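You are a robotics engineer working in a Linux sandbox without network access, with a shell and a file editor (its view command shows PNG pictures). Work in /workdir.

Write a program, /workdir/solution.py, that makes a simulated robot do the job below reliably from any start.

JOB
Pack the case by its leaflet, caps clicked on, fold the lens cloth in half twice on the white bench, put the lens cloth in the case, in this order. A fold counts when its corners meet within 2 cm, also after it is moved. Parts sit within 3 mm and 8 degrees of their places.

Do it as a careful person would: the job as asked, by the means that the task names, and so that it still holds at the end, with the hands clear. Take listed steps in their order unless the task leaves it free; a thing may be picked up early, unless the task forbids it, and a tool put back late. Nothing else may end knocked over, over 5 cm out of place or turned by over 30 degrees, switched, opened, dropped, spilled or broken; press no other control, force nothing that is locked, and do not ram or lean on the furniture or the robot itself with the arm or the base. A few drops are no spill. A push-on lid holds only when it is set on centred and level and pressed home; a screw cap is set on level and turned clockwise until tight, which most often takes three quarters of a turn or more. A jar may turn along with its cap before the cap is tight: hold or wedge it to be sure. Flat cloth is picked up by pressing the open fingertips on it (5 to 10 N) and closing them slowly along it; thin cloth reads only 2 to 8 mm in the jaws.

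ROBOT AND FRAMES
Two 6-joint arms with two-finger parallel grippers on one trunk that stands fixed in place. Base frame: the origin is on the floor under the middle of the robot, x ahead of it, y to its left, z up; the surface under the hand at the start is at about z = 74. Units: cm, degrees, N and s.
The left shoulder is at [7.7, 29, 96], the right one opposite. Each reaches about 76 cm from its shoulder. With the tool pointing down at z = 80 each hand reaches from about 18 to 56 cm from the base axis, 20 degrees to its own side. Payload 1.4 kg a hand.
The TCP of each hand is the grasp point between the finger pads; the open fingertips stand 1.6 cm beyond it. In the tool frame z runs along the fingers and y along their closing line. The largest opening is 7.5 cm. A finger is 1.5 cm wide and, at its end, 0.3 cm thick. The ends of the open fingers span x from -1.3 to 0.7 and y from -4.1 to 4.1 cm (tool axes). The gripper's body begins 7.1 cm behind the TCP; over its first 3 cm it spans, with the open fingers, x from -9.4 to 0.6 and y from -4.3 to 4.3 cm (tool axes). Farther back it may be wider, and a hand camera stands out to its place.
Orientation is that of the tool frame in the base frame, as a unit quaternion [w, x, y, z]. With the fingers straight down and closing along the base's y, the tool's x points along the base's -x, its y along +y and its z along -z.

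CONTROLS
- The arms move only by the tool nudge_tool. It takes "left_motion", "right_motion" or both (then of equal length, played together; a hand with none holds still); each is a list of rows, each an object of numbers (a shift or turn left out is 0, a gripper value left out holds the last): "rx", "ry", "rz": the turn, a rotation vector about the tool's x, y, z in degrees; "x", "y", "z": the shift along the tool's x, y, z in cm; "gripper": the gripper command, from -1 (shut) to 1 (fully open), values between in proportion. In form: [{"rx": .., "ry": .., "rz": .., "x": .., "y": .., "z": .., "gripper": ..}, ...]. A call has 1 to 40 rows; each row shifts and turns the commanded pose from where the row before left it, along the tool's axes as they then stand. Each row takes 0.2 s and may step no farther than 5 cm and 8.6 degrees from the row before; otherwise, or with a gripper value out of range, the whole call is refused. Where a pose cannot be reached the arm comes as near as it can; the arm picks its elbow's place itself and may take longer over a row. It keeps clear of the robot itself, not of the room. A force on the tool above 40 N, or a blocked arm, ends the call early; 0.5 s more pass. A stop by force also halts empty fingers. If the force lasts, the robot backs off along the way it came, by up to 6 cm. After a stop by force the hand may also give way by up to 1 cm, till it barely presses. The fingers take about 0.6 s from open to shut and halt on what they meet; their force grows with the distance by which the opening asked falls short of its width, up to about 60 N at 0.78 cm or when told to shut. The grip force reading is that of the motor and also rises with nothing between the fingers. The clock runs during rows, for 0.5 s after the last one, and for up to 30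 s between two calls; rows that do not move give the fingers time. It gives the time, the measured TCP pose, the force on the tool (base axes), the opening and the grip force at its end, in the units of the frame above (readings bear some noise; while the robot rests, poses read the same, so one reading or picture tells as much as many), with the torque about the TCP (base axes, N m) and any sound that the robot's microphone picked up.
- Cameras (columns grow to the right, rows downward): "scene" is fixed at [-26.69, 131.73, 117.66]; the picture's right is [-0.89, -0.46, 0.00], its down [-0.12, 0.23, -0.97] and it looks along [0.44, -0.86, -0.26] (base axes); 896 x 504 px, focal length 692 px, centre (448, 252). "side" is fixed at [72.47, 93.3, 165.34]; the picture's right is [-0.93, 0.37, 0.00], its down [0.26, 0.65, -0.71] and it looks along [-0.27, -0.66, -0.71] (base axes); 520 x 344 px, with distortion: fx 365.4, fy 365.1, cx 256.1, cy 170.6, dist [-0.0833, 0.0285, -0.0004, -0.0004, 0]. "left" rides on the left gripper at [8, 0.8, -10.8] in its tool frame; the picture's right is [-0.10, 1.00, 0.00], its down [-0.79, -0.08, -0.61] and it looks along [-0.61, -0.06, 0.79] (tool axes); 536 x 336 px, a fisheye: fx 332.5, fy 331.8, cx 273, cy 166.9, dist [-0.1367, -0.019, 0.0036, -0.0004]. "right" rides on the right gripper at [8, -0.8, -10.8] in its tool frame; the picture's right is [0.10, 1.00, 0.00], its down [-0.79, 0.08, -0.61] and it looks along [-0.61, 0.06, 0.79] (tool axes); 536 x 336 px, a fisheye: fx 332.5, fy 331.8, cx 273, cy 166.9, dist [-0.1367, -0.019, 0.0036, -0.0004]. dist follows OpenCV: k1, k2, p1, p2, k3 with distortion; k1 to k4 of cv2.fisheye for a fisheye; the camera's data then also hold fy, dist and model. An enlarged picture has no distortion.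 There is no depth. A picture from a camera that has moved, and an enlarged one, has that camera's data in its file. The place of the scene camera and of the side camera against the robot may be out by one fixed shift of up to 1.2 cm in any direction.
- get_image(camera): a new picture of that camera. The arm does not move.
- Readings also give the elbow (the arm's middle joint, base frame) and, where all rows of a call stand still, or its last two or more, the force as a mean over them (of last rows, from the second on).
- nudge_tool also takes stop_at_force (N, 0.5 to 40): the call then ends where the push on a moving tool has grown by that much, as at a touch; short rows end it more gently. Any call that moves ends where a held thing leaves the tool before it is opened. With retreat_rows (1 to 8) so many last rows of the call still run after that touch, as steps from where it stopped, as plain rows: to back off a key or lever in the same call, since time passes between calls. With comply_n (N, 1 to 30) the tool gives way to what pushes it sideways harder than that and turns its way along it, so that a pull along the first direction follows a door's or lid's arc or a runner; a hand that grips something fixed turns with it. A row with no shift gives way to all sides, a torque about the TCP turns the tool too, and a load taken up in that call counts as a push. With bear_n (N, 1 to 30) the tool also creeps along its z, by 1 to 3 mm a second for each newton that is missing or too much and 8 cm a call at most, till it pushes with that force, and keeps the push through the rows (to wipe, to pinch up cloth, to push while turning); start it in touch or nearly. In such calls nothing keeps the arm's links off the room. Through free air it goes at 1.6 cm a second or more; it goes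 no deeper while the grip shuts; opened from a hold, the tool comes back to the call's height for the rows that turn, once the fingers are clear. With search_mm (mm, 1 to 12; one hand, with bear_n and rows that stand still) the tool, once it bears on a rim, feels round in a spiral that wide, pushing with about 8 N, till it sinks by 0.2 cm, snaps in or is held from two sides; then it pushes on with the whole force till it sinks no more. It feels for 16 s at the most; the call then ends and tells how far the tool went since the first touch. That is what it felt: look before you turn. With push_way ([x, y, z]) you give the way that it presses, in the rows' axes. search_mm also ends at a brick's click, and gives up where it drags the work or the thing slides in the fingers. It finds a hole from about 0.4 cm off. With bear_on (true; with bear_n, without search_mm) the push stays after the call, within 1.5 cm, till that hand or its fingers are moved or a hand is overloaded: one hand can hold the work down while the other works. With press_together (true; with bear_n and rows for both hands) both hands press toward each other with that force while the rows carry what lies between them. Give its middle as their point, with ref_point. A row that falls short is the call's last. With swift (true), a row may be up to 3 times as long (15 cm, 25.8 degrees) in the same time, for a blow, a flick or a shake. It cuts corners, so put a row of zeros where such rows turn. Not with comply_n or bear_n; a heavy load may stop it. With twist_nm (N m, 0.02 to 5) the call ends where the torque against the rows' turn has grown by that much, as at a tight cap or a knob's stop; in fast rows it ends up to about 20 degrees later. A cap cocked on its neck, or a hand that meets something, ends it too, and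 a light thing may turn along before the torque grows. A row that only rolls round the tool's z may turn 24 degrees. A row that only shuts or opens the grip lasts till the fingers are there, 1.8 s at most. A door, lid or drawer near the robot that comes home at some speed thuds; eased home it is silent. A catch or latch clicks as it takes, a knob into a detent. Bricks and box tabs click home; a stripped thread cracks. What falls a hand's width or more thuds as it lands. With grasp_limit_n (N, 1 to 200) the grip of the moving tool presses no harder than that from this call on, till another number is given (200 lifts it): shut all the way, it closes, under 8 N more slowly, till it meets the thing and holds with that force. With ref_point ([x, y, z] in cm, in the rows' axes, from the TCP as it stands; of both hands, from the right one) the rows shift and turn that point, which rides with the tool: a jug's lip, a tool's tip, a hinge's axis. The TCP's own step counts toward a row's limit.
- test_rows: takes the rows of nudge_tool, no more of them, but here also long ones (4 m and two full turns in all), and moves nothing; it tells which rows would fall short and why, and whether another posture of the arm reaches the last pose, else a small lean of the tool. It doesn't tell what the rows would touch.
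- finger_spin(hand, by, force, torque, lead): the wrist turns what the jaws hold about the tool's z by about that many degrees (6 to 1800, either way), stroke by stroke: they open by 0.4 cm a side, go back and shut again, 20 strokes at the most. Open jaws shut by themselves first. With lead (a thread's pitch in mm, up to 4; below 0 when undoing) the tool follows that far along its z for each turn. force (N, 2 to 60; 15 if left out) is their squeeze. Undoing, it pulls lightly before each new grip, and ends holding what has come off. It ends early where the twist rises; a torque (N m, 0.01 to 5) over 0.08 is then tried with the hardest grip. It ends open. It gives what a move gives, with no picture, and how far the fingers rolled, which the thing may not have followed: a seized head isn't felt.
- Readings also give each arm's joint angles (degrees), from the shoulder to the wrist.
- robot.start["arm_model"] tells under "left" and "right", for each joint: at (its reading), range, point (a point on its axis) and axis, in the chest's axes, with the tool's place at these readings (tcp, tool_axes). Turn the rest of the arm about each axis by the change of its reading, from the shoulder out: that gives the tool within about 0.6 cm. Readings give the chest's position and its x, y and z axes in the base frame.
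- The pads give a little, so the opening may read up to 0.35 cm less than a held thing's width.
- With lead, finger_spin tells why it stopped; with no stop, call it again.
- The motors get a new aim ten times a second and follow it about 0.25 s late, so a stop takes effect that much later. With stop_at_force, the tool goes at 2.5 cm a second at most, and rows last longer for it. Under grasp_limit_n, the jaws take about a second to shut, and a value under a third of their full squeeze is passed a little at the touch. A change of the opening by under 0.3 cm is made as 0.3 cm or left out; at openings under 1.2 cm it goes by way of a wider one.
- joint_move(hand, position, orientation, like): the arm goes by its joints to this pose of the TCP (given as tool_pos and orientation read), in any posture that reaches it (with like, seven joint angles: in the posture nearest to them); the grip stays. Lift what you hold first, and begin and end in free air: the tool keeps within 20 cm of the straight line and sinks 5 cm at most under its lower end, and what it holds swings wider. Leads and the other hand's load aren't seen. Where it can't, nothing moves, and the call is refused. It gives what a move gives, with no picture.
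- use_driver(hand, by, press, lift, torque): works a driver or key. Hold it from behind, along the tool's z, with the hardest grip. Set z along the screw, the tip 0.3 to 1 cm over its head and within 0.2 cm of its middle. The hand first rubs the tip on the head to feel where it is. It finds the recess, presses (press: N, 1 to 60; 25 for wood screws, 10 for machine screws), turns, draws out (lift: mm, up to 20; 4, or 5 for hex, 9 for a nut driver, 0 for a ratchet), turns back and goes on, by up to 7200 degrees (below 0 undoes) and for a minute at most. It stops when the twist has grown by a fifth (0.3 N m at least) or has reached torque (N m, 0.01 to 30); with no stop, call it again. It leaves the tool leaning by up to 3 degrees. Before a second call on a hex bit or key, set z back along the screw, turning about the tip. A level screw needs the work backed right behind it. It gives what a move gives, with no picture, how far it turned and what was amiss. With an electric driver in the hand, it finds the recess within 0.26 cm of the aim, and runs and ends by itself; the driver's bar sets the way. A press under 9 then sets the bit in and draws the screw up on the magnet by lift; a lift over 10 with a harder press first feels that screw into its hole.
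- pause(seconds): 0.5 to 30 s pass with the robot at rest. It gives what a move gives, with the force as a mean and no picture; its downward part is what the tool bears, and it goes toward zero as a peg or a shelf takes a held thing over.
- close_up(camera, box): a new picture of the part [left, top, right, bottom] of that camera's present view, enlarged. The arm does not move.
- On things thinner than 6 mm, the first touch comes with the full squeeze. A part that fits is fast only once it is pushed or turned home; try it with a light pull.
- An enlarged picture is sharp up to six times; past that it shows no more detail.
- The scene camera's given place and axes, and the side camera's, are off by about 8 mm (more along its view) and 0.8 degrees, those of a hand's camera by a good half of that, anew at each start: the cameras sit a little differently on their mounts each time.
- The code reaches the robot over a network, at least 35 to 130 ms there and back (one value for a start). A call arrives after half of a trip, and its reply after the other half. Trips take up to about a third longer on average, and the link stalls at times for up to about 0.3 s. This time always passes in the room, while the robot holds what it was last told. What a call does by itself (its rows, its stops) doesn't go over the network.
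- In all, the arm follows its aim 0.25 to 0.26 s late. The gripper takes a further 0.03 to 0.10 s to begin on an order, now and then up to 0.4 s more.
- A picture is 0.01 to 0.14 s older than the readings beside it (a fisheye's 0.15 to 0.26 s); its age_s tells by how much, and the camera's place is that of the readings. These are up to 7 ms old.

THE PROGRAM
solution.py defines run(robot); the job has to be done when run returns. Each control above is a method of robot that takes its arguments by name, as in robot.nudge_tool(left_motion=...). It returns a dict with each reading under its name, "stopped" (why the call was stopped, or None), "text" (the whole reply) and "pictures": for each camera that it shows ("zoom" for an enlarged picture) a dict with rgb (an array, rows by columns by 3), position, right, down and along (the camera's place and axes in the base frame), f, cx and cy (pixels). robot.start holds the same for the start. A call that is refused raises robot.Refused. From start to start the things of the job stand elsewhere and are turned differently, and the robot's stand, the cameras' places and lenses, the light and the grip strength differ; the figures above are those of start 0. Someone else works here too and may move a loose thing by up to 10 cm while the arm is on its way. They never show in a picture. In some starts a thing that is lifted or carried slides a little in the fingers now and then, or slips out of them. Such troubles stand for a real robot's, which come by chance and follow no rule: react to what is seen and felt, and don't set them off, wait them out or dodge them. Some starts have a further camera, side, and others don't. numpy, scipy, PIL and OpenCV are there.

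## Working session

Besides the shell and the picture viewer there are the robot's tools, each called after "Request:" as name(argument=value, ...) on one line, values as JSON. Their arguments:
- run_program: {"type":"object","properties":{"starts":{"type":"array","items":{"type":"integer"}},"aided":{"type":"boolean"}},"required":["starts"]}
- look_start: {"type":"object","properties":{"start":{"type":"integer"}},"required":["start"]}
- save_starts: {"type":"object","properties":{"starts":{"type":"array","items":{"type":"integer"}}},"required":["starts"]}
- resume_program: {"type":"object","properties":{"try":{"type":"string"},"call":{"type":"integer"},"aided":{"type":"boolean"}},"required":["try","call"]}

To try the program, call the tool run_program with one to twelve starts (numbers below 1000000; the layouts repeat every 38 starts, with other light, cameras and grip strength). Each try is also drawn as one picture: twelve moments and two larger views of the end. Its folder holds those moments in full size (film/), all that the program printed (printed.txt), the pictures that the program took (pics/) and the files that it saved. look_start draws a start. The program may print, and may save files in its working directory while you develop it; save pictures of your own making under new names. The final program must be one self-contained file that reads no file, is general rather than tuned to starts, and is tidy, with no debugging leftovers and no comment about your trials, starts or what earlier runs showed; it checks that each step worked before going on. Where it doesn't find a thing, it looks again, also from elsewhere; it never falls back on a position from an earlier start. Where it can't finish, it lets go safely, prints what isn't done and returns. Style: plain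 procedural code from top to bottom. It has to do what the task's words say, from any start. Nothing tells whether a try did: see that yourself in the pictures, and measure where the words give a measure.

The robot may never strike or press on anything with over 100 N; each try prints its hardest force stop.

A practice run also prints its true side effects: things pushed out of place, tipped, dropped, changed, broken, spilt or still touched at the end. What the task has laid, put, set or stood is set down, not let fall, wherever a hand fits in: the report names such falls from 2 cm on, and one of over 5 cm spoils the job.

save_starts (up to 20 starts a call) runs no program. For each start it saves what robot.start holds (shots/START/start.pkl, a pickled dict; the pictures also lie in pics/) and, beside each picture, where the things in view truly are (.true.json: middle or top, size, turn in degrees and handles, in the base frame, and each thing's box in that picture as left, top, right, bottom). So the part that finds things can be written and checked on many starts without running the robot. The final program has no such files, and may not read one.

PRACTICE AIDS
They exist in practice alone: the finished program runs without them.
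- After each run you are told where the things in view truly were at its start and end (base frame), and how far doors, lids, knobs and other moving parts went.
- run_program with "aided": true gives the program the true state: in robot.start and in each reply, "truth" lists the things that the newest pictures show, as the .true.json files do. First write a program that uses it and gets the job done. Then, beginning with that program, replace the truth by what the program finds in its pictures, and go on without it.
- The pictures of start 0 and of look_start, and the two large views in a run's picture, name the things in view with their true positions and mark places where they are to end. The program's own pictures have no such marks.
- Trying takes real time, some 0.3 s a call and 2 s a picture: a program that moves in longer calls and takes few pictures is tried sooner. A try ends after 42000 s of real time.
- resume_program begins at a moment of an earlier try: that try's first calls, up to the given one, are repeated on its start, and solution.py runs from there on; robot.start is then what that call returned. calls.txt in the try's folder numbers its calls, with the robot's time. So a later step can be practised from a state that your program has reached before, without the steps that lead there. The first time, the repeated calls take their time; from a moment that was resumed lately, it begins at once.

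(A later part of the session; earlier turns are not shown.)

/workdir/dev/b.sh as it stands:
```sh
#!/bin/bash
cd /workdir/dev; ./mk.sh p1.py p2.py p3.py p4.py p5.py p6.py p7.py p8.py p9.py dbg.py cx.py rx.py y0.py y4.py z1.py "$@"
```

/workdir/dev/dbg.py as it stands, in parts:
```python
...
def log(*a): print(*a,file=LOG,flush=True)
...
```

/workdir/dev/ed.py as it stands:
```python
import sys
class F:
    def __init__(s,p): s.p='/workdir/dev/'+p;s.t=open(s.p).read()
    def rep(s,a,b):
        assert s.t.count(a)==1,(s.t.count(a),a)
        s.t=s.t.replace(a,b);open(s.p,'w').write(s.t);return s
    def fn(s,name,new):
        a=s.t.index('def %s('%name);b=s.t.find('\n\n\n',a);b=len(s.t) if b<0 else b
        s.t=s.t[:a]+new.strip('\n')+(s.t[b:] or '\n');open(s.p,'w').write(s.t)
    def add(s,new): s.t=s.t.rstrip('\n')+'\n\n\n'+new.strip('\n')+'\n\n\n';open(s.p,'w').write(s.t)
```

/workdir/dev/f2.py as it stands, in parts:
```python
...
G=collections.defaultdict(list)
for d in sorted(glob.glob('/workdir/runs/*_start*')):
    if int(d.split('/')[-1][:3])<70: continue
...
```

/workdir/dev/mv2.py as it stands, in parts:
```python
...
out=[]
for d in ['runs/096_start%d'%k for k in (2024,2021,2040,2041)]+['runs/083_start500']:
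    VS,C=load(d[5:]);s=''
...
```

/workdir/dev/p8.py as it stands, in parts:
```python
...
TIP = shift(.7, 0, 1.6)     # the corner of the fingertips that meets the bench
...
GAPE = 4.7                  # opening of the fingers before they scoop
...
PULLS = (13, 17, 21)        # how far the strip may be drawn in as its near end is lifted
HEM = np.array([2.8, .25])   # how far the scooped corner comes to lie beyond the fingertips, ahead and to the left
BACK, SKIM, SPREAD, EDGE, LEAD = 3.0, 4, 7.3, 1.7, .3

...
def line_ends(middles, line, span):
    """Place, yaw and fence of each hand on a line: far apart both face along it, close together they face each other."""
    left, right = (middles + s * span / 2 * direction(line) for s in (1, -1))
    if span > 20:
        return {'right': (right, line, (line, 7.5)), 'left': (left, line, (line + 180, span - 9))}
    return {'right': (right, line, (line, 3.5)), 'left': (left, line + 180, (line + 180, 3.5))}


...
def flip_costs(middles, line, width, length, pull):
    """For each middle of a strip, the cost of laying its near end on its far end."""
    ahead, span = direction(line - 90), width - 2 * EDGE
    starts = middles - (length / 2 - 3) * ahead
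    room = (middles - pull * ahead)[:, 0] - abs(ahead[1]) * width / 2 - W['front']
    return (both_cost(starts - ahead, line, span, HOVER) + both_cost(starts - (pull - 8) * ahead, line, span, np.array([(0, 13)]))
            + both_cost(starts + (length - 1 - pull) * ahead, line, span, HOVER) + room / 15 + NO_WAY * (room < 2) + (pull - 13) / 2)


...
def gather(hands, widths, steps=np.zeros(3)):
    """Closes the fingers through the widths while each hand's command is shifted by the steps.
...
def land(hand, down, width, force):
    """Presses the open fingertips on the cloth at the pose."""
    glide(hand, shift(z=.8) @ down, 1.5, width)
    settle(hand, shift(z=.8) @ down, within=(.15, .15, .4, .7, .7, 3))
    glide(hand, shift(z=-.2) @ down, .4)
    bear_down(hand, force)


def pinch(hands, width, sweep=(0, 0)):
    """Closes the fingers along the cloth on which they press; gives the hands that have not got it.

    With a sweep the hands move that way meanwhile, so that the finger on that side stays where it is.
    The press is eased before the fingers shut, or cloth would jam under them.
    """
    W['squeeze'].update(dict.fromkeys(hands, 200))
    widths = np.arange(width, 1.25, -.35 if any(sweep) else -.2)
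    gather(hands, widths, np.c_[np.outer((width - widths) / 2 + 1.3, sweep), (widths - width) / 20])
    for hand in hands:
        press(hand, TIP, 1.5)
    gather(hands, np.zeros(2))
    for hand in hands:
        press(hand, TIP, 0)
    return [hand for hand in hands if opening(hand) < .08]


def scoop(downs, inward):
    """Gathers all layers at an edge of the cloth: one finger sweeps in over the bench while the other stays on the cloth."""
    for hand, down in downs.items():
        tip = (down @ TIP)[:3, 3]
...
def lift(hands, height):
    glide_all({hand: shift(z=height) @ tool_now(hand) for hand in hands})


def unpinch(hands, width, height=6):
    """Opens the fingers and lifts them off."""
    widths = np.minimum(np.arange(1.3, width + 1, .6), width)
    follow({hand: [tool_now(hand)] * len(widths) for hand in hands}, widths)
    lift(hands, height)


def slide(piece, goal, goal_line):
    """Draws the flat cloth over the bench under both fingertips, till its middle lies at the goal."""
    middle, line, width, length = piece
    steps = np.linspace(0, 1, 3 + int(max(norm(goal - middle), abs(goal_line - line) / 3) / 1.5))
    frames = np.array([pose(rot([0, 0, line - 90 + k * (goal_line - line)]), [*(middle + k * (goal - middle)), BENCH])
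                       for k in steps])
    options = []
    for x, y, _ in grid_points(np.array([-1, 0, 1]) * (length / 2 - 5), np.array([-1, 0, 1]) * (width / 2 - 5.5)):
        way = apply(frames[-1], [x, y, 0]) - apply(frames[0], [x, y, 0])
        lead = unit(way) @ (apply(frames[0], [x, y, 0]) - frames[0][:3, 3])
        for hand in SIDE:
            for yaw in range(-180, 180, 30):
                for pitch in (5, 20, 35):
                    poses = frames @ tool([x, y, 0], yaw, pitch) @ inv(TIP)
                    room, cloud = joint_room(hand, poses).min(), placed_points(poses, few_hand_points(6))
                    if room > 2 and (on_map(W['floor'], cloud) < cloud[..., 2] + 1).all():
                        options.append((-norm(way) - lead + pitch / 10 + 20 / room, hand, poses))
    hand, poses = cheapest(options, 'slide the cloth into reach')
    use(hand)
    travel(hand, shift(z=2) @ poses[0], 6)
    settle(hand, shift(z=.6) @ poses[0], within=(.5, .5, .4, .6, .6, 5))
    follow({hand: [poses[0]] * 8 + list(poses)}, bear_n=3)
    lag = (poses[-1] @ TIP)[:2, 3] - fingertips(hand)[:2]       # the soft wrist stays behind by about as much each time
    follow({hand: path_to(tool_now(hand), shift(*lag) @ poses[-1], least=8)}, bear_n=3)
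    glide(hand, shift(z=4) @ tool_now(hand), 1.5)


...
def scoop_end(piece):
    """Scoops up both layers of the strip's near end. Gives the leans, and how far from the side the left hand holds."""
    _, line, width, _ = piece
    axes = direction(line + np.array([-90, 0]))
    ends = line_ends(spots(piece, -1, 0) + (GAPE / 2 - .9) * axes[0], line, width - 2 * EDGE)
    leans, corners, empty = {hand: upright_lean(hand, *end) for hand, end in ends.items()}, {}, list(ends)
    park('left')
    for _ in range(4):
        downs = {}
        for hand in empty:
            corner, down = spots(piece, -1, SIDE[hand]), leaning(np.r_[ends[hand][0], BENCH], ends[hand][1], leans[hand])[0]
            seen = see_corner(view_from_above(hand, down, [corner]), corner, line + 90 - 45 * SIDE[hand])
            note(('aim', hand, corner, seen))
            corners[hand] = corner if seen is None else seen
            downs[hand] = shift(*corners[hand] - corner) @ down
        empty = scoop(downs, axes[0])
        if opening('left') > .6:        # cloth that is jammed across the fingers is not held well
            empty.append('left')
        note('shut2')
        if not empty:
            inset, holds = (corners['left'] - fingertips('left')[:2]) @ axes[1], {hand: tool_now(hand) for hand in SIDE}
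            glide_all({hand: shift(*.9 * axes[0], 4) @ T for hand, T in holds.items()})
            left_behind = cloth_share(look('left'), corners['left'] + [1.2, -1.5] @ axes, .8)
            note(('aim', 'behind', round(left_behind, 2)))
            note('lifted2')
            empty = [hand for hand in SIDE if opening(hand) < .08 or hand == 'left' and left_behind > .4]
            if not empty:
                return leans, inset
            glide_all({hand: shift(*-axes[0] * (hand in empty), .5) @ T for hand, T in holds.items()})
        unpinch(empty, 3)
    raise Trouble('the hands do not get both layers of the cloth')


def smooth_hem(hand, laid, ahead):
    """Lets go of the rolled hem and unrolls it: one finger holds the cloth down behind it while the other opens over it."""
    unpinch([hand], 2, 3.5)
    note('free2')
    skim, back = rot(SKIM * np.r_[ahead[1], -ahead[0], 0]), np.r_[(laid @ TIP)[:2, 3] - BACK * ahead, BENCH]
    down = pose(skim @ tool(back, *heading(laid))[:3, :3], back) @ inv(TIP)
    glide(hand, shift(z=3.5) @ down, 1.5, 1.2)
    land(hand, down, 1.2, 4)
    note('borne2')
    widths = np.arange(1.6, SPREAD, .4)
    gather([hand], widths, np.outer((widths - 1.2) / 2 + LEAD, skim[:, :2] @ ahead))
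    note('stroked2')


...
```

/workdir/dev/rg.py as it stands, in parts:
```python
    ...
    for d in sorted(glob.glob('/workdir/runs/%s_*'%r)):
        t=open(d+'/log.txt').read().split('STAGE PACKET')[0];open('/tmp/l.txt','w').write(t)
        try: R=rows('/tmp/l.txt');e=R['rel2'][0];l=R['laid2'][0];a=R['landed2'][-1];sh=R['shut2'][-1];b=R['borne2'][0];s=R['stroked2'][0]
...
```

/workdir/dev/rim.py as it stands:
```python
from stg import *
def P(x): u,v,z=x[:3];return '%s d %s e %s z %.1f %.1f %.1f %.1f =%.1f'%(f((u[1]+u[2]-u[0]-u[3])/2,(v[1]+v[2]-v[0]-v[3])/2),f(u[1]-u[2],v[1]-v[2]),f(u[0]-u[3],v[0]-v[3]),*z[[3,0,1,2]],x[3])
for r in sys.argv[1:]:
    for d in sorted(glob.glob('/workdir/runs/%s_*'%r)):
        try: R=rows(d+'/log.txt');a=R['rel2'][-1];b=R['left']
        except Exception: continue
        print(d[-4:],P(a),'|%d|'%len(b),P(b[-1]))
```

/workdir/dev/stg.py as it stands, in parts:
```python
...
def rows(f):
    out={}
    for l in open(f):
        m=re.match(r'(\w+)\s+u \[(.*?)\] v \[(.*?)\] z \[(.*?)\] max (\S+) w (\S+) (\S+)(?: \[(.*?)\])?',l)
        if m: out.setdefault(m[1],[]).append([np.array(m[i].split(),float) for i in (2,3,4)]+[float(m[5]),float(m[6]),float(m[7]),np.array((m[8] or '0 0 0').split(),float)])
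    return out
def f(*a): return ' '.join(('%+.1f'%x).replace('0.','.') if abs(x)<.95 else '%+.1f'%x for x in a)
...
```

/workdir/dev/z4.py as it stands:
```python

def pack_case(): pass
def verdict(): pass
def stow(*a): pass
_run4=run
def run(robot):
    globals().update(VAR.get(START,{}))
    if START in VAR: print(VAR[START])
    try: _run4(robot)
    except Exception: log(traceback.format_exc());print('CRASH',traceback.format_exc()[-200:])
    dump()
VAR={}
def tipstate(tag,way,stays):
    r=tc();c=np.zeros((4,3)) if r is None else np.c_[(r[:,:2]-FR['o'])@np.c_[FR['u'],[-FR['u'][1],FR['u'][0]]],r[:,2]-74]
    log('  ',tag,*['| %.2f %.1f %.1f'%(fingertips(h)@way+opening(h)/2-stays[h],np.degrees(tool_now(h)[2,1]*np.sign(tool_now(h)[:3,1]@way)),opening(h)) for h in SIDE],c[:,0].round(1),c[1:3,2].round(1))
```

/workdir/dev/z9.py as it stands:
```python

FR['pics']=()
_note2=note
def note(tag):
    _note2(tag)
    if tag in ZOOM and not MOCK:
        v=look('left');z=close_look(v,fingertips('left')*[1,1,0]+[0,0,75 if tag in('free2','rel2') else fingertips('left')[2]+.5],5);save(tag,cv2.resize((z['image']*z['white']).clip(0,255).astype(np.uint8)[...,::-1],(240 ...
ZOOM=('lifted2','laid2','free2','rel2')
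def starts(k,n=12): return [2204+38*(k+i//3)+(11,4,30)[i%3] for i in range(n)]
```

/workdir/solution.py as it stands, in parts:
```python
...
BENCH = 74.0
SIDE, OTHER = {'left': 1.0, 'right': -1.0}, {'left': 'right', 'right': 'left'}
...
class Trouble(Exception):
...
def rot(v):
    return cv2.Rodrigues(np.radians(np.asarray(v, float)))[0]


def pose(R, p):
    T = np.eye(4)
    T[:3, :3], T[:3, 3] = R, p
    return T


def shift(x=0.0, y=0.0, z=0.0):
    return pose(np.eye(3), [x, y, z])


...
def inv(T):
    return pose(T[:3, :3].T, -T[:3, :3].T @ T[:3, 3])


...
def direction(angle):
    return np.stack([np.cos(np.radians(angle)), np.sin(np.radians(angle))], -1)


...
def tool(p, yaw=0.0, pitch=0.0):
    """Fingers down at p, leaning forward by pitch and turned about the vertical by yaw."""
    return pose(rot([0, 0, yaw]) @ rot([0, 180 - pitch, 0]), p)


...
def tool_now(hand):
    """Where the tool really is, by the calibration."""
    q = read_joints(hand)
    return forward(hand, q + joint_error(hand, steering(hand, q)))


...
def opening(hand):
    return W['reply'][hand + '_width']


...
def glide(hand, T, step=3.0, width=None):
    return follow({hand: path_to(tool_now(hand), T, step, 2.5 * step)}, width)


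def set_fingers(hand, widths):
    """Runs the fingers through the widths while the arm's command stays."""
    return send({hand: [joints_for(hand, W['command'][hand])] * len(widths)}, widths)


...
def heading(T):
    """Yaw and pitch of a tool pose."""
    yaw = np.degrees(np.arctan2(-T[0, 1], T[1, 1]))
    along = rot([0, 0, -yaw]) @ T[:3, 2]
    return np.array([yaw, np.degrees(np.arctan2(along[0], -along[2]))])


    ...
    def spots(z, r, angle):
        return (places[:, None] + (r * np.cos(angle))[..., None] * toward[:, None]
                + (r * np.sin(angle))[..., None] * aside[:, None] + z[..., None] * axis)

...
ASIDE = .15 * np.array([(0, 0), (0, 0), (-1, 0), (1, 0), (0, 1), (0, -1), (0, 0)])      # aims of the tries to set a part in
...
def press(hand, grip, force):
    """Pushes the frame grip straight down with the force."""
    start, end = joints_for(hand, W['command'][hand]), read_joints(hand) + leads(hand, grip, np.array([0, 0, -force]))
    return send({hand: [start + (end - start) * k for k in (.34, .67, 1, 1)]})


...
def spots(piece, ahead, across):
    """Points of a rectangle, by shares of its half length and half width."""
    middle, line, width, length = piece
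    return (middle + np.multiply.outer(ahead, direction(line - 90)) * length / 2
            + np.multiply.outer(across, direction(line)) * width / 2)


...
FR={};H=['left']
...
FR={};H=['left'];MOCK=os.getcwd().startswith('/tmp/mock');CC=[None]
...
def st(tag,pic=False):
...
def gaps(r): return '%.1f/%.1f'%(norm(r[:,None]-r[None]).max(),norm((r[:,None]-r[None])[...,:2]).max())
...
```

```bash
cd /workdir/dev; python3 - <<'E'
import sys;sys.argv=['']
from rim import *
for d in sorted(glob.glob('/workdir/runs/100_*')):
    R=rows(d+'/log.txt')
    if 'off' not in R: continue
    print(d[-4:],P(R['on'][0]))
    for x in R['off'][1::2]: print('    ',P(x))
for d in ('083_start500','083_start504','088_start2016','096_start2028','096_start2038','096_start2031','096_start2040'):
    g=glob.glob('/workdir/runs/*_'+d[4:])[-1];L=[l for l in open(g+'/log.txt') if re.match('nipped|dragged|left ',l)];out=[]
    for l in L:
        open('/tmp/l.txt','w').write(l);(k,x),=rows('/tmp/l.txt').items();u,v,z=x[0][:3];out.append(k[0]+f((u[1]+u[2]-u[0]-u[3])/2,(v[1]+v[2]-v[0]-v[3])/2).replace(' ','')+('^%.0f'%x[0][6][2] if x[0][6][2]>2.5 else '')+('z%.1f'%z[3] if z[3]>.2 else ''))
    print(d[-4:],*out)
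E
```

```text
2208 +3.8 +.2 d +.2 +.6 e +1.1 +.8 z 0.1 0.1 0.4 0.7 =4.5
     +3.2 -.1 d -.5 +.2 e +1.2 +.9 z 0.1 0.1 0.1 0.9 =4.2
     +2.8 -.5 d -.8 -.3 e +1.2 +.9 z 0.0 0.1 0.1 1.1 =4.0
2215 -7.7 -6.1 d +5.9 +14.1 e +1.1 +3.1 z 0.1 0.1 1.5 1.2 =18.6
     -7.5 -5.9 d +6.2 +14.0 e +1.0 +2.8 z 0.1 0.1 1.4 1.2 =18.2
     -7.2 -5.1 d +6.3 +14.1 e +.6 +2.0 z 0.1 0.1 1.4 1.1 =17.1
2234 -1.1 +1.6 d +.3 -.4 e +.6 +.6 z 0.1 0.2 1.7 0.3 =2.4
     -.5 +2.4 d +.5 -.6 e +.0 +.2 z 0.1 0.2 1.4 0.4 =2.8
     -.9 +2.0 d +.1 -.4 e -.1 -.1 z 0.1 0.3 1.4 1.0 =2.5
2246 -1.2 -1.5 d +.8 -.4 e +.5 +1.0 z 0.1 0.2 1.0 0.9 =2.8
     -.8 -.9 d +.8 -.5 e +.2 +.7 z 0.1 0.2 1.0 1.1 =1.8
     -1.1 -1.3 d +.4 -.5 e +.3 +.7 z 0.1 0.4 1.4 1.3 =2.4
2253 -1.4 -1.6 d +1.0 +.4 e +.5 +.7 z 0.1 0.2 1.7 1.7 =3.4
     -1.1 -.8 d +1.2 +.4 e +.5 +.6 z 0.1 0.2 1.8 1.8 =2.7
     -.3 -.8 d +2.4 +.4 e +1.3 +1.1 z 0.1 1.2 2.0 2.7 =3.0
2272 -.5 +.6 d +.7 -1.5 e +.2 +.6 z 0.1 0.2 1.2 1.4 =2.3
     -.6 +1.6 d +.9 -1.1 e +.1 +.4 z 0.1 0.2 1.2 1.5 =2.9
     -1.4 +.2 d +1.6 -.3 e +.3 +.7 z 0.1 0.2 1.0 3.0 =3.6
t500 n-.4+.1 n-.5-.0 d-.5-.0 d-.5-.0 d-.5-.0 d-.5-.1 d-.5-.1 d-.4-.2 l-.5-.2^7 n-.5-.1 d-.5-.1 d-.6-.1 d-.5-.1 d-.5-.0^3 d-.7-.1^3 d-.5-.5^4z3.7 d-.5-.5^4z0.8 l-.5-.5^7z0.7
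t504 n+.1+.1 n-.1+.5 d-.1+.2 d-.1+.3 d-.2+.2 d-.3+.2 d-.2+.2 l-.1+.3^8 n-.2+.4 d-.3+.0 d-.2+.1 d-.4+.2 d-.3+.1^4 d-.2-.1^4 d+.0-.3^4z0.6 d+.0-.3^4z0.6 l+.1-.2^7z0.6
2016 n-.0-.8 n+.2-.8 d+.4-1.2 d+.3-1.2 d+.2-1.1 d+.2-1.2 d+.2-1.2 d+.2-1.1 l+.1-1.1^7 n+.3-1.2 d+.3-1.2 d+.2-1.2 d+.1-1.3 d+.1-1.2 d+.1-1.2^3 d+.1-1.2^4 d+.2-1.6^4z1.5 d+.2-1.6^4z0.6 l+.2-1.6^7z0.6
2028 n-.2+.5 n-.2+.2 d-.2-.2 d-.3-.2 d-.3-.2 d-.2-.2 d-.2-.2 l-.4-.1^7 n-.6+.0 d-.6-.1 d-.7-.1 d-.6-.1 d-.6-.0 d-.6-.1^4 d+.3+.2^3z0.3 d-.7-.2^4z0.6 l-.5-.2^8z0.6
2038 n-.0-.5 n-.2-.1 d-.2-.3 d-.2-.3 d-.4-.3 d-.4-.4 d-.4-.3 d-.4-.3 l-.4-.4^7 n-.5-.3 d-.4-.3 d-.5-.2 d-.5-.1 d-.3-.4^4 d-.1-.2^4 d-.6-.3^4z0.6 l-.6-.2^8z0.6
2031 n+.3-.7 n+.3-1.0 d+.3-.9 d+.3-1.0 d+.3-0.9 d+.3-1.0 d+.2-0.9 d+.4-1.0 l+.3-1.1^8 n+.3-1.0 d+.2-1.0 d+.3-1.1 d+.2-1.0 d+.2-0.9 d+.2-1.0^3 d+.1-1.1^3 d-.0-1.4^3z0.7 d-.0-1.5^3z0.6 l-.1-1.3^6z0.6
2040 n-.2+.9 n-.4+1.0 d-.4+.9 d-.4+0.9 d-.4+1.0 d-.4+0.9 d-.4+.9 l-.5+.9^6 n-.6+1.1 d-.6+1.0 d-.6+1.1 d-.5+1.1 d-.5+1.1 d-.5+1.1 d-.5+1.2^3 d-.9+1.1^4 d+.0+1.6^4 d-1.4+1.4^4z0.6 l-.8+1.6^8z0.6
```

```bash
cd /workdir/dev; python3 - <<'E'
from ed import F
f=F('p8.py')
f.fn('smooth_hem','''def smooth_hem(laid, axes):
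    """Lets go of the rolled hem and unrolls it: one finger holds the cloth down behind it while the other opens over it."""
    unpinch(laid, 2, 3.5)
    note('free2')
    skim = rot(-SKIM * np.r_[axes[1], 0])
    for hand, T in laid.items():
        back = np.r_[(T @ TIP)[:2, 3] + [-BACK, ASIDE * (hand == 'left')] @ axes, BENCH]
        down = pose(skim @ tool(back, *heading(T))[:3, :3], back) @ inv(TIP)
        glide(hand, shift(z=3.5) @ down, 1.5, 1.2)
        land(hand, down, 1.2, 4)
    note('borne2')
    widths = np.arange(1.6, SPREAD, .4)
    gather(laid, widths, np.outer((widths - 1.2) / 2 + LEAD, skim[:, :2] @ axes[0]))
    note('stroked2')
''')
f.rep("    for hand in SIDE:\n        smooth_hem(hand, poses[hand], axes[0])\n","    smooth_hem(poses, axes)\n")
f.rep("BACK, SKIM, SPREAD, EDGE, LEAD = 3.0, 4, 7.3, 1.7, .3","BACK, SKIM, SPREAD, LEAD, ASIDE, BEHIND = 3.0, 4, 7.3, 1.0, 0, .4\nEDGE = {'left': 1.6, 'right': 1.5}")
f.rep("np.array([2.8, .25])","np.array([2.85, .7])")
f.rep("direction(line - 90), width - 2 * EDGE","direction(line - 90), width - sum(EDGE.values())")
f.rep("line_ends(spots(piece, -1, 0) + (GAPE / 2 - .9) * axes[0], line, width - 2 * EDGE)","line_ends(spots(piece, -1, 0) + [GAPE / 2 - .9, (EDGE['right'] - EDGE['left']) / 2] @ axes, line, width - sum(EDGE.values()))")
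f.rep("left_behind > .4","left_behind > BEHIND")
f.rep("""        if opening('left') > .6:        # cloth that is jammed across the fingers is not held well
            empty.append('left')
""","")
f.rep("""        press(hand, TIP, 0)
    return [hand""","""        press(hand, TIP, 0)
        if opening(hand) > .6 and any(sweep):
            note(('aim', 'jam', hand, opening(hand)))
            glide(hand, shift(z=.5) @ tool_now(hand), .2, opening(hand) + .35)
            gather([hand], np.zeros(3))
            note(('aim', 'jam', hand, opening(hand)))
    return [hand""")
E
cat > v.py <<'E'


A=dict(EDGE={'left':3.2,'right':1.5},BEHIND=2);B=dict(EDGE={'left':4.6,'right':1.3},BEHIND=2,ASIDE=1.5)
VAR=dict(zip(starts(12),[A]*6+[B]*6))
_sh=smooth_hem;L={}
def smooth_hem(laid,axes): L.update(laid,a=axes);_sh(laid,axes)
ZOOM=('lifted2','laid2','free2','rel2','on2')
def stow(piece,course):
    FR['follow']=0;hand='left';axes=L['a'];laid=L[hand];tuck=1.4
    back=(laid@TIP)[:3,3]*[1,1,0]+np.r_[[-.2,EDGE['left']-1.3]@axes,BENCH]
    down=pose(rot(-2*np.r_[axes[1],0])@tool(back,*heading(laid))[:3,:3],back)@inv(TIP)
    glide(hand,shift(z=3.5)@down,1.5,1.2);land(hand,down,1.2,6)
    widths,along=np.linspace(1.6,3.5,6),np.r_[axes[0],0]
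    gather([hand],widths,np.outer((widths-1.2)/2+1,along));press(hand,TIP,7);note('on2')
    w=np.linspace(3.5,3.5-tuck,5);gather([hand],w[1:]);st('nip');set_fingers(hand,w[-2::-1])
    press(hand,TIP,0);lift([hand],5);r=st('end')
    if r is not None: print('>',gaps(r),end=' ')
E
./b.sh z4.py z9.py v.py; python3 -c "print([2204+38*(12+i//3)+(11,4,30)[i%3] for i in range(12)])"; cp ../solution.py /tmp/s.py; echo "globals().update(B)" >> /tmp/s.py;  timeout 550 python3 mock.py 11 /tmp/s.py; grep -h "TROUBLE\|Error" /tmp/mock/log.txt
```

```text
[2671, 2664, 2690, 2709, 2702, 2728, 2747, 2740, 2766, 2785, 2778, 2804]
MOCK 11 done 95 calls 228 s sim 48 s realTraceback (most recent call last):
  File "/workdir/dev/mock.py", line 79, in <module>
    os.chdir('/workdir');R=Robot(int(lay));os.chdir('/tmp/mock');G={};exec(compile(src,'/workdir/solution.py','exec'),G);t0=time.time();G['run'](R)
                                 ~~~^^^^^
ValueError: invalid literal for int() with base 10: '/tmp/s.py'
```

```bash
cd /workdir/dev; echo "if MOCK: globals().update(B)" >> v.py; ./b.sh z4.py z9.py v.py; timeout 550 python3 mock.py 30; grep -h "TROUBLE\|Error\|cost" /tmp/mock/log.txt | tr '\n' ';'
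```

```text
MOCK 30 done 95 calls 235 s sim 48 s real
cost reach the cloth with both hands -0.2;cost lay down the folded cloth 2.6;cost look at the cloth 0.7;cost look at the cloth 0.5;cost fold the strip 0.4;cost look at the cloth 0.7;cost look at the cloth 0.9;
```

Request:
run_program(starts=[2671,2664,2690,2709,2702,2747,2740,2766,2785,2778], aided=true)

```text
start 2671: the program ran to its end; ended at 394 s after 224 calls; force stops 0; side effects: none; picture: runs/104_start2671/film.png
truly, at the start (base frame, cm): polish tin middle [38.0, -22.0, 75.6], turned -149.0 degrees; eye loupe middle [39.4, -46.8, 75.8], turned -65.0 degrees; lens brush middle [28.4, -19.5, 77.8], turned 173.0 degrees; dust blower middle [30.0, -39.6, 78.6], turned -156.0 degrees; swab tube middle [38.0, -32.6, 77.5], turned -173.0 degrees; lens cleaner middle [34.3, -14.1, 78.1], turned 105.0 degrees; cleaner cap middle [33.0, -5.1, 75.3], turned 153.0 degrees; swab cap middle [38.8, -6.1, 74.7], turned -56.0 degrees; polish cap middle [29.2, -28.3, 74.6], turned 79.0 degrees; lens cloth middle [51.2, 20.4, 74.0], its own corners [[39.4, 37.4, 74.1], [34.4, 9.7, 74.1], [62.2, 4.1, 74.1], [67.2, 31.8, 74.1]], 100% lying open; white bench top [59.0, -6.5, 74.0], turned -90.0 degrees; case top [53.0, -30.9, 74.5], turned -90.0 degrees; blue case middle [53.0, -24.5, 75.2], turned -90.0 degrees
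truly, at the end (base frame, cm): polish tin middle [38.0, -22.0, 75.6], turned -149.0 degrees; eye loupe middle [39.4, -46.8, 75.8], turned -65.0 degrees; lens brush middle [28.4, -19.5, 77.8], turned 173.0 degrees; dust blower middle [30.0, -39.6, 78.6], turned -156.0 degrees; swab tube middle [38.0, -32.6, 77.5], turned -173.0 degrees; lens cleaner middle [34.3, -14.1, 78.1], turned 105.0 degrees; cleaner cap middle [33.0, -5.1, 75.3], turned 153.0 degrees; swab cap middle [38.8, -6.1, 74.7], turned -56.0 degrees; polish cap middle [29.2, -28.3, 74.6], turned 79.0 degrees; lens cloth middle [37.5, 10.5, 74.4], its own corners [[41.0, 20.6, 74.2], [42.5, 18.4, 74.9], [36.6, 7.0, 74.4], [40.3, 19.4, 74.1]], 29% lying open; white bench top [59.0, -6.5, 74.0], turned -90.0 degrees; case top [53.0, -30.9, 74.5], turned -90.0 degrees; lamp hood middle [47.5, 73.0, 76.8], turned -90.0 degrees; spot lens middle [37.5, 76.5, 74.5], turned -90.0 degrees
{'EDGE': {'left': 3.2, 'right': 1.5}, 'BEHIND': 2}
fold 1 gap -0.2 0.2 shear -0.9 -0.9 rel2 14.5/14.5 > 14.3/14.3

start 2664: the program ran to its end; ended at 331 s after 180 calls; force stops 0; side effects: none; picture: runs/104_start2664/film.png
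truly, at the start (base frame, cm): polish tin middle [31.2, -34.3, 75.6], turned -82.0 degrees; eye loupe middle [37.9, -22.4, 75.8], turned -93.0 degrees; lens brush middle [37.7, -28.2, 77.8], turned 51.0 degrees; dust blower middle [34.0, -43.2, 78.6], turned 106.0 degrees; swab tube middle [38.0, -8.8, 77.5], turned -84.0 degrees; lens cleaner middle [29.7, -26.4, 78.1], turned -116.0 degrees; cleaner cap middle [36.3, -3.0, 75.3], turned 171.0 degrees; swab cap middle [28.4, -4.0, 74.7], turned -64.0 degrees; polish cap middle [29.4, -19.3, 74.6], turned -78.0 degrees; lens cloth middle [47.6, 25.7, 74.0], its own corners [[33.2, 40.5, 74.1], [32.8, 12.4, 74.1], [61.1, 11.4, 74.1], [61.6, 39.5, 74.1]], 100% lying open; white bench top [59.0, -1.5, 74.0], turned -90.0 degrees; case top [53.0, -25.9, 74.5], turned -90.0 degrees; blue case middle [53.0, -19.5, 75.2], turned -90.0 degrees
truly, at the end (base frame, cm): polish tin middle [31.2, -34.3, 75.6], turned -82.0 degrees; eye loupe middle [37.9, -22.4, 75.8], turned -93.0 degrees; lens brush middle [37.7, -28.2, 77.8], turned 51.0 degrees; dust blower middle [34.0, -43.2, 78.6], turned 106.0 degrees; swab tube middle [38.0, -8.8, 77.5], turned -84.0 degrees; lens cleaner middle [29.7, -26.4, 78.1], turned -116.0 degrees; cleaner cap middle [36.3, -3.0, 75.3], turned 171.0 degrees; swab cap middle [28.4, -4.0, 74.7], turned -64.0 degrees; polish cap middle [29.4, -19.3, 74.6], turned -78.0 degrees; lens cloth middle [38.9, 17.4, 74.4], its own corners [[47.1, 21.4, 74.1], [46.9, 22.4, 74.4], [46.6, 21.9, 75.0], [45.9, 23.6, 74.1]], 27% lying open; white bench top [59.0, -1.5, 74.0], turned -90.0 degrees; case top [53.0, -25.9, 74.5], turned -90.0 degrees; lamp hood middle [47.5, 78.0, 76.8], turned -90.0 degrees
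{'EDGE': {'left': 3.2, 'right': 1.5}, 'BEHIND': 2}
fold 1 gap -2.1 -0.1 shear -1.5 -1.3 rel2 2.4/2.4 > 2.5/2.5

start 2690: the program ran to its end; ended at 299 s after 157 calls; force stops 0; side effects: none; picture: runs/104_start2690/film.png
truly, at the start (base frame, cm): polish tin middle [40.2, -47.1, 75.6], turned -83.0 degrees; eye loupe middle [38.0, -30.1, 75.8], turned 155.0 degrees; lens brush middle [36.6, -22.4, 77.8], turned -58.0 degrees; dust blower middle [31.2, -43.0, 78.6], turned -77.0 degrees; swab tube middle [24.5, -21.0, 77.5], turned 141.0 degrees; lens cleaner middle [35.8, -13.5, 78.1], turned 143.0 degrees; cleaner cap middle [41.7, -3.5, 75.3], turned -29.0 degrees; swab cap middle [30.8, -3.3, 74.7], turned 1.0 degrees; polish cap middle [30.8, -22.9, 74.6], turned -96.0 degrees; lens cloth middle [46.5, 15.8, 74.0], its own corners [[27.8, 24.5, 74.1], [37.6, -1.7, 74.1], [64.3, 7.4, 74.1], [54.6, 33.8, 74.1]], 100% lying open; white bench top [59.0, -6.5, 74.0], turned -90.0 degrees; case top [53.0, -30.9, 74.5], turned -90.0 degrees; blue case middle [53.0, -24.5, 75.2], turned -90.0 degrees
truly, at the end (base frame, cm): polish tin middle [40.2, -47.1, 75.6], turned -83.0 degrees; eye loupe middle [38.0, -30.1, 75.8], turned 155.0 degrees; lens brush middle [36.6, -22.4, 77.8], turned -58.0 degrees; dust blower middle [31.2, -43.0, 78.6], turned -77.0 degrees; swab tube middle [24.5, -21.0, 77.5], turned 141.0 degrees; lens cleaner middle [35.8, -13.5, 78.1], turned 143.0 degrees; cleaner cap middle [41.7, -3.5, 75.3], turned -29.0 degrees; swab cap middle [30.8, -3.3, 74.7], turned 1.0 degrees; polish cap middle [30.8, -22.9, 74.6], turned -96.0 degrees; lens cloth middle [36.7, 12.8, 74.4], its own corners [[41.0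, 21.1, 74.2], [41.5, 20.9, 74.2], [40.4, 21.0, 75.8], [40.8, 21.0, 74.1]], 27% lying open; white bench top [59.0, -6.5, 74.0], turned -90.0 degrees; case top [53.0, -30.9, 74.5], turned -90.0 degrees; lamp hood middle [47.5, 73.0, 76.8], turned -90.0 degrees; spot lens middle [37.5, 76.5, 74.5], turned -90.0 degrees
{'EDGE': {'left': 3.2, 'right': 1.5}, 'BEHIND': 2}
fold 1 gap -0.2 -0.3 shear -0.5 -0.6 rel2 1.7/0.9 > 1.9/1.1

start 2709: the program ran to its end; ended at 323 s after 178 calls; force stops 0; side effects: none; picture: runs/104_start2709/film.png
truly, at the start (base frame, cm): polish tin middle [38.0, -22.0, 75.6], turned -149.0 degrees; eye loupe middle [39.4, -46.9, 75.8], turned -65.0 degrees; lens brush middle [28.4, -19.5, 77.8], turned 173.0 degrees; dust blower middle [30.0, -39.6, 78.6], turned -156.0 degrees; swab tube middle [38.0, -32.6, 77.5], turned -173.0 degrees; lens cleaner middle [34.2, -14.1, 78.1], turned 105.0 degrees; cleaner cap middle [33.0, -5.1, 75.3], turned 153.0 degrees; swab cap middle [38.8, -6.2, 74.7], turned -56.0 degrees; polish cap middle [29.2, -28.3, 74.6], turned 79.0 degrees; lens cloth middle [51.2, 20.3, 74.0], its own corners [[39.4, 37.3, 74.1], [34.4, 9.7, 74.1], [62.2, 4.1, 74.1], [67.3, 31.7, 74.1]], 100% lying open; white bench top [59.0, -6.5, 74.0], turned -90.0 degrees; case top [53.0, -30.9, 74.5], turned -90.0 degrees; blue case middle [53.0, -24.5, 75.2], turned -90.0 degrees
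truly, at the end (base frame, cm): polish tin middle [38.0, -22.0, 75.6], turned -149.0 degrees; eye loupe middle [39.4, -46.9, 75.8], turned -65.0 degrees; lens brush middle [28.4, -19.5, 77.8], turned 173.0 degrees; dust blower middle [30.0, -39.6, 78.6], turned -156.0 degrees; swab tube middle [38.0, -32.6, 77.5], turned -173.0 degrees; lens cleaner middle [34.2, -14.1, 78.1], turned 105.0 degrees; cleaner cap middle [33.0, -5.1, 75.3], turned 153.0 degrees; swab cap middle [38.8, -6.2, 74.7], turned -56.0 degrees; polish cap middle [29.2, -28.3, 74.6], turned 79.0 degrees; lens cloth middle [36.0, 14.3, 74.4], its own corners [[39.7, 23.0, 74.2], [40.4, 22.9, 74.3], [39.3, 22.9, 75.1], [39.7, 22.3, 74.1]], 28% lying open; white bench top [59.0, -6.5, 74.0], turned -90.0 degrees; case top [53.0, -30.9, 74.5], turned -90.0 degrees; lamp hood middle [47.5, 73.0, 76.8], turned -90.0 degrees; spot lens middle [37.5, 76.5, 74.5], turned -90.0 degrees
{'EDGE': {'left': 3.2, 'right': 1.5}, 'BEHIND': 2}
fold 1 gap 0.2 -0.1 shear -0.6 -0.5 rel2 1.3/1.2 > 1.4/1.1

start 2702: the program ran to its end; ended at 323 s after 168 calls; force stops 0; side effects: none; picture: runs/104_start2702/film.png
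truly, at the start (base frame, cm): polish tin middle [31.2, -34.3, 75.6], turned -82.0 degrees; eye loupe middle [37.9, -22.4, 75.8], turned -93.0 degrees; lens brush middle [37.7, -28.2, 77.8], turned 51.0 degrees; dust blower middle [34.0, -43.2, 78.6], turned 106.0 degrees; swab tube middle [38.0, -8.8, 77.5], turned -84.0 degrees; lens cleaner middle [29.7, -26.4, 78.1], turned -116.0 degrees; cleaner cap middle [36.3, -3.0, 75.3], turned 171.0 degrees; swab cap middle [28.4, -4.0, 74.7], turned -64.0 degrees; polish cap middle [29.4, -19.3, 74.6], turned -78.0 degrees; lens cloth middle [47.6, 25.7, 74.0], its own corners [[33.2, 40.5, 74.1], [32.8, 12.4, 74.1], [61.1, 11.4, 74.1], [61.6, 39.5, 74.1]], 100% lying open; white bench top [59.0, -1.5, 74.0], turned -90.0 degrees; case top [53.0, -25.9, 74.5], turned -90.0 degrees; blue case middle [53.0, -19.5, 75.2], turned -90.0 degrees
truly, at the end (base frame, cm): polish tin middle [31.2, -34.3, 75.6], turned -82.0 degrees; eye loupe middle [37.9, -22.4, 75.8], turned -93.0 degrees; lens brush middle [37.7, -28.2, 77.8], turned 51.0 degrees; dust blower middle [34.0, -43.2, 78.6], turned 106.0 degrees; swab tube middle [38.0, -8.8, 77.5], turned -84.0 degrees; lens cleaner middle [29.7, -26.4, 78.1], turned -116.0 degrees; cleaner cap middle [36.3, -3.0, 75.3], turned 171.0 degrees; swab cap middle [28.4, -4.0, 74.7], turned -64.0 degrees; polish cap middle [29.4, -19.3, 74.6], turned -78.0 degrees; lens cloth middle [36.3, 18.3, 74.4], its own corners [[40.0, 27.1, 74.2], [40.6, 27.2, 74.6], [39.4, 27.0, 75.4], [39.9, 26.0, 74.1]], 28% lying open; white bench top [59.0, -1.5, 74.0], turned -90.0 degrees; case top [53.0, -25.9, 74.5], turned -90.0 degrees; lamp hood middle [47.5, 78.0, 76.8], turned -90.0 degrees
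{'EDGE': {'left': 3.2, 'right': 1.5}, 'BEHIND': 2}
fold 1 gap 0.9 0.2 shear -0.4 -0.4 rel2 1.8/1.4 > 1.7/1.4

start 2747: the program ran to its end; ended at 354 s after 203 calls; force stops 1, the hardest at 47 N; side effects: none; picture: runs/104_start2747/film.png
truly, at the start (base frame, cm): polish tin middle [38.0, -22.0, 75.6], turned -149.0 degrees; eye loupe middle [39.4, -46.9, 75.8], turned -65.0 degrees; lens brush middle [28.4, -19.5, 77.8], turned 173.0 degrees; dust blower middle [30.0, -39.6, 78.6], turned -156.0 degrees; swab tube middle [38.0, -32.6, 77.5], turned -173.0 degrees; lens cleaner middle [34.2, -14.1, 78.1], turned 105.0 degrees; cleaner cap middle [33.0, -5.1, 75.3], turned 153.0 degrees; swab cap middle [38.8, -6.2, 74.7], turned -56.0 degrees; polish cap middle [29.2, -28.3, 74.6], turned 79.0 degrees; lens cloth middle [51.2, 20.3, 74.0], its own corners [[39.4, 37.3, 74.1], [34.4, 9.7, 74.1], [62.2, 4.1, 74.1], [67.3, 31.7, 74.1]], 100% lying open; white bench top [59.0, -6.5, 74.0], turned -90.0 degrees; case top [53.0, -30.9, 74.5], turned -90.0 degrees; blue case middle [53.0, -24.5, 75.2], turned -90.0 degrees
truly, at the end (base frame, cm): polish tin middle [38.0, -22.0, 75.6], turned -149.0 degrees; eye loupe middle [39.4, -46.9, 75.8], turned -65.0 degrees; lens brush middle [28.4, -19.5, 77.8], turned 173.0 degrees; dust blower middle [30.0, -39.6, 78.6], turned -156.0 degrees; swab tube middle [38.0, -32.6, 77.5], turned -173.0 degrees; lens cleaner middle [34.2, -14.1, 78.1], turned 105.0 degrees; cleaner cap middle [33.0, -5.1, 75.3], turned 153.0 degrees; swab cap middle [38.8, -6.2, 74.7], turned -56.0 degrees; polish cap middle [29.2, -28.3, 74.6], turned 79.0 degrees; lens cloth middle [36.4, 10.0, 74.4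], its own corners [[38.2, 19.8, 74.2], [40.1, 18.2, 75.2], [38.2, 17.5, 75.4], [37.9, 18.5, 74.1]], 27% lying open; white bench top [59.0, -6.5, 74.0], turned -90.0 degrees; case top [53.0, -30.9, 74.5], turned -90.0 degrees; lamp hood middle [47.5, 73.0, 76.8], turned -90.0 degrees
{'EDGE': {'left': 4.6, 'right': 1.3}, 'BEHIND': 2, 'ASIDE': 1.5}
fold 1 gap 0.8 0.2 shear -0.4 -0.4 rel2 2.7/2.5 > 2.7/2.5

start 2740: the program ran to its end; ended at 343 s after 204 calls; force stops 0; side effects: none; picture: runs/104_start2740/film.png
truly, at the start (base frame, cm): polish tin middle [31.2, -34.3, 75.6], turned -82.0 degrees; eye loupe middle [37.9, -22.4, 75.8], turned -93.0 degrees; lens brush middle [37.7, -28.2, 77.8], turned 51.0 degrees; dust blower middle [34.0, -43.2, 78.6], turned 106.0 degrees; swab tube middle [38.0, -8.8, 77.5], turned -84.0 degrees; lens cleaner middle [29.7, -26.4, 78.1], turned -116.0 degrees; cleaner cap middle [36.3, -3.0, 75.3], turned 171.0 degrees; swab cap middle [28.4, -4.0, 74.7], turned -64.0 degrees; polish cap middle [29.4, -19.3, 74.6], turned -78.0 degrees; lens cloth middle [47.6, 25.7, 74.0], its own corners [[33.2, 40.5, 74.1], [32.8, 12.4, 74.1], [61.1, 11.4, 74.1], [61.6, 39.5, 74.1]], 100% lying open; white bench top [59.0, -1.5, 74.0], turned -90.0 degrees; case top [53.0, -25.9, 74.5], turned -90.0 degrees; blue case middle [53.0, -19.5, 75.2], turned -90.0 degrees
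truly, at the end (base frame, cm): polish tin middle [31.2, -34.3, 75.6], turned -82.0 degrees; eye loupe middle [37.9, -22.4, 75.8], turned -93.0 degrees; lens brush middle [37.7, -28.2, 77.8], turned 51.0 degrees; dust blower middle [34.0, -43.2, 78.6], turned 106.0 degrees; swab tube middle [38.0, -8.8, 77.5], turned -84.0 degrees; lens cleaner middle [29.7, -26.4, 78.1], turned -116.0 degrees; cleaner cap middle [36.3, -3.0, 75.3], turned 171.0 degrees; swab cap middle [28.4, -4.0, 74.7], turned -64.0 degrees; polish cap middle [29.4, -19.3, 74.6], turned -78.0 degrees; lens cloth middle [37.4, 15.1, 74.5], its own corners [[41.9, 24.1, 74.2], [40.9, 23.1, 74.6], [34.8, 12.5, 74.5], [41.9, 24.0, 74.1]], 27% lying open; white bench top [59.0, -1.5, 74.0], turned -90.0 degrees; case top [53.0, -25.9, 74.5], turned -90.0 degrees; lamp hood middle [47.5, 78.0, 76.8], turned -90.0 degrees
{'EDGE': {'left': 4.6, 'right': 1.3}, 'BEHIND': 2, 'ASIDE': 1.5}
fold 1 gap -2.1 0.1 shear -2.1 -2.0 rel2 13.7/13.7 > 13.6/13.6

start 2766: the program ran to its end; ended at 309 s after 172 calls; force stops 0; side effects: none; picture: runs/104_start2766/film.png
truly, at the start (base frame, cm): polish tin middle [40.2, -47.1, 75.6], turned -83.0 degrees; eye loupe middle [38.0, -30.1, 75.8], turned 155.0 degrees; lens brush middle [36.6, -22.4, 77.8], turned -58.0 degrees; dust blower middle [31.2, -43.0, 78.6], turned -77.0 degrees; swab tube middle [24.5, -21.0, 77.5], turned 141.0 degrees; lens cleaner middle [35.8, -13.5, 78.1], turned 143.0 degrees; cleaner cap middle [41.7, -3.5, 75.3], turned -29.0 degrees; swab cap middle [30.8, -3.3, 74.7], turned 1.0 degrees; polish cap middle [30.8, -22.9, 74.6], turned -96.0 degrees; lens cloth middle [46.5, 15.8, 74.0], its own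 corners [[27.8, 24.5, 74.1], [37.6, -1.7, 74.1], [64.3, 7.4, 74.1], [54.6, 33.8, 74.1]], 100% lying open; white bench top [59.0, -6.5, 74.0], turned -90.0 degrees; case top [53.0, -30.9, 74.5], turned -90.0 degrees; blue case middle [53.0, -24.5, 75.2], turned -90.0 degrees
truly, at the end (base frame, cm): polish tin middle [40.2, -47.1, 75.6], turned -83.0 degrees; eye loupe middle [38.0, -30.1, 75.8], turned 155.0 degrees; lens brush middle [36.6, -22.4, 77.8], turned -58.0 degrees; dust blower middle [31.2, -43.0, 78.6], turned -77.0 degrees; swab tube middle [24.5, -21.0, 77.5], turned 141.0 degrees; lens cleaner middle [35.8, -13.5, 78.1], turned 143.0 degrees; cleaner cap middle [41.7, -3.5, 75.3], turned -29.0 degrees; swab cap middle [30.8, -3.3, 74.7], turned 1.0 degrees; polish cap middle [30.8, -22.9, 74.6], turned -96.0 degrees; lens cloth middle [36.0, 14.9, 74.4], its own corners [[39.1, 23.7, 74.4], [40.4, 22.8, 74.6], [39.5, 23.5, 75.1], [39.0, 23.3, 74.1]], 27% lying open; white bench top [59.0, -6.5, 74.0], turned -90.0 degrees; case top [53.0, -30.9, 74.5], turned -90.0 degrees; lamp hood middle [47.5, 73.0, 76.8], turned -90.0 degrees; spot lens middle [37.5, 76.5, 74.5], turned -90.0 degrees
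{'EDGE': {'left': 4.6, 'right': 1.3}, 'BEHIND': 2, 'ASIDE': 1.5}
fold 1 gap -0.1 -0.2 shear -0.5 -0.7 rel2 1.7/1.5 > 1.6/1.6

start 2785: the program ran to its end; ended at 529 s after 317 calls; force stops 1, the hardest at 44 N; side effects: none; picture: runs/104_start2785/film.png
truly, at the start (base frame, cm): polish tin middle [38.0, -22.0, 75.6], turned -149.0 degrees; eye loupe middle [39.4, -46.8, 75.8], turned -65.0 degrees; lens brush middle [28.4, -19.5, 77.8], turned 173.0 degrees; dust blower middle [30.0, -39.6, 78.6], turned -156.0 degrees; swab tube middle [38.0, -32.6, 77.5], turned -173.0 degrees; lens cleaner middle [34.3, -14.1, 78.1], turned 105.0 degrees; cleaner cap middle [33.0, -5.1, 75.3], turned 153.0 degrees; swab cap middle [38.8, -6.1, 74.7], turned -56.0 degrees; polish cap middle [29.2, -28.3, 74.6], turned 79.0 degrees; lens cloth middle [51.2, 20.4, 74.0], its own corners [[39.4, 37.4, 74.1], [34.4, 9.7, 74.1], [62.2, 4.1, 74.1], [67.2, 31.8, 74.1]], 100% lying open; white bench top [59.0, -6.5, 74.0], turned -90.0 degrees; case top [53.0, -30.9, 74.5], turned -90.0 degrees; blue case middle [53.0, -24.5, 75.2], turned -90.0 degrees
truly, at the end (base frame, cm): polish tin middle [38.0, -22.0, 75.6], turned -149.0 degrees; eye loupe middle [39.4, -46.8, 75.8], turned -65.0 degrees; lens brush middle [28.4, -19.5, 77.8], turned 173.0 degrees; dust blower middle [30.0, -39.6, 78.6], turned -156.0 degrees; swab tube middle [38.0, -32.6, 77.5], turned -173.0 degrees; lens cleaner middle [34.3, -14.1, 78.1], turned 105.0 degrees; cleaner cap middle [33.0, -5.1, 75.3], turned 153.0 degrees; swab cap middle [38.8, -6.1, 74.7], turned -56.0 degrees; polish cap middle [29.2, -28.3, 74.6], turned 79.0 degrees; lens cloth middle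 [37.2, 7.9, 74.5], its own corners [[35.4, 19.6, 74.1], [42.1, 16.0, 74.1], [33.4, 4.0, 75.0], [40.1, 17.3, 74.1]], 31% lying open; white bench top [59.0, -6.5, 74.0], turned -90.0 degrees; case top [53.0, -30.9, 74.5], turned -90.0 degrees; lamp hood middle [47.5, 73.0, 76.8], turned -90.0 degrees; spot lens middle [37.5, 76.5, 74.5], turned -90.0 degrees
{'EDGE': {'left': 4.6, 'right': 1.3}, 'BEHIND': 2, 'ASIDE': 1.5}
fold 1 gap 1.0 -0.1 shear -0.4 -0.3 rel2 16.1/16.0 > 15.8/15.7

start 2778: the program ran to its end; ended at 350 s after 193 calls; force stops 0; side effects: none; picture: runs/104_start2778/film.png
truly, at the start (base frame, cm): polish tin middle [31.2, -34.3, 75.6], turned -82.0 degrees; eye loupe middle [37.9, -22.4, 75.8], turned -93.0 degrees; lens brush middle [37.7, -28.2, 77.8], turned 51.0 degrees; dust blower middle [34.0, -43.2, 78.6], turned 106.0 degrees; swab tube middle [38.0, -8.8, 77.5], turned -84.0 degrees; lens cleaner middle [29.7, -26.4, 78.1], turned -116.0 degrees; cleaner cap middle [36.3, -3.0, 75.3], turned 171.0 degrees; swab cap middle [28.4, -4.0, 74.7], turned -64.0 degrees; polish cap middle [29.4, -19.3, 74.6], turned -78.0 degrees; lens cloth middle [47.6, 25.7, 74.0], its own corners [[33.2, 40.5, 74.1], [32.8, 12.4, 74.1], [61.1, 11.4, 74.1], [61.6, 39.5, 74.1]], 100% lying open; white bench top [59.0, -1.5, 74.0], turned -90.0 degrees; case top [53.0, -25.9, 74.5], turned -90.0 degrees; blue case middle [53.0, -19.5, 75.2], turned -90.0 degrees
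truly, at the end (base frame, cm): polish tin middle [31.2, -34.3, 75.6], turned -82.0 degrees; eye loupe middle [37.9, -22.4, 75.8], turned -93.0 degrees; lens brush middle [37.7, -28.2, 77.8], turned 51.0 degrees; dust blower middle [34.0, -43.2, 78.6], turned 106.0 degrees; swab tube middle [38.0, -8.8, 77.5], turned -84.0 degrees; lens cleaner middle [29.7, -26.4, 78.1], turned -116.0 degrees; cleaner cap middle [36.3, -3.0, 75.3], turned 171.0 degrees; swab cap middle [28.4, -4.0, 74.7], turned -64.0 degrees; polish cap middle [29.4, -19.3, 74.6], turned -78.0 degrees; lens cloth middle [36.9, 15.5, 74.5], its own corners [[40.4, 24.4, 74.9], [41.0, 24.3, 74.8], [36.7, 12.3, 74.5], [40.3, 23.5, 74.1]], 27% lying open; white bench top [59.0, -1.5, 74.0], turned -90.0 degrees; case top [53.0, -25.9, 74.5], turned -90.0 degrees; lamp hood middle [47.5, 78.0, 76.8], turned -90.0 degrees
{'EDGE': {'left': 4.6, 'right': 1.3}, 'BEHIND': 2, 'ASIDE': 1.5}
fold 1 gap 1.1 0.1 shear -0.8 -0.8 rel2 13.2/13.2 > 12.8/12.7
```

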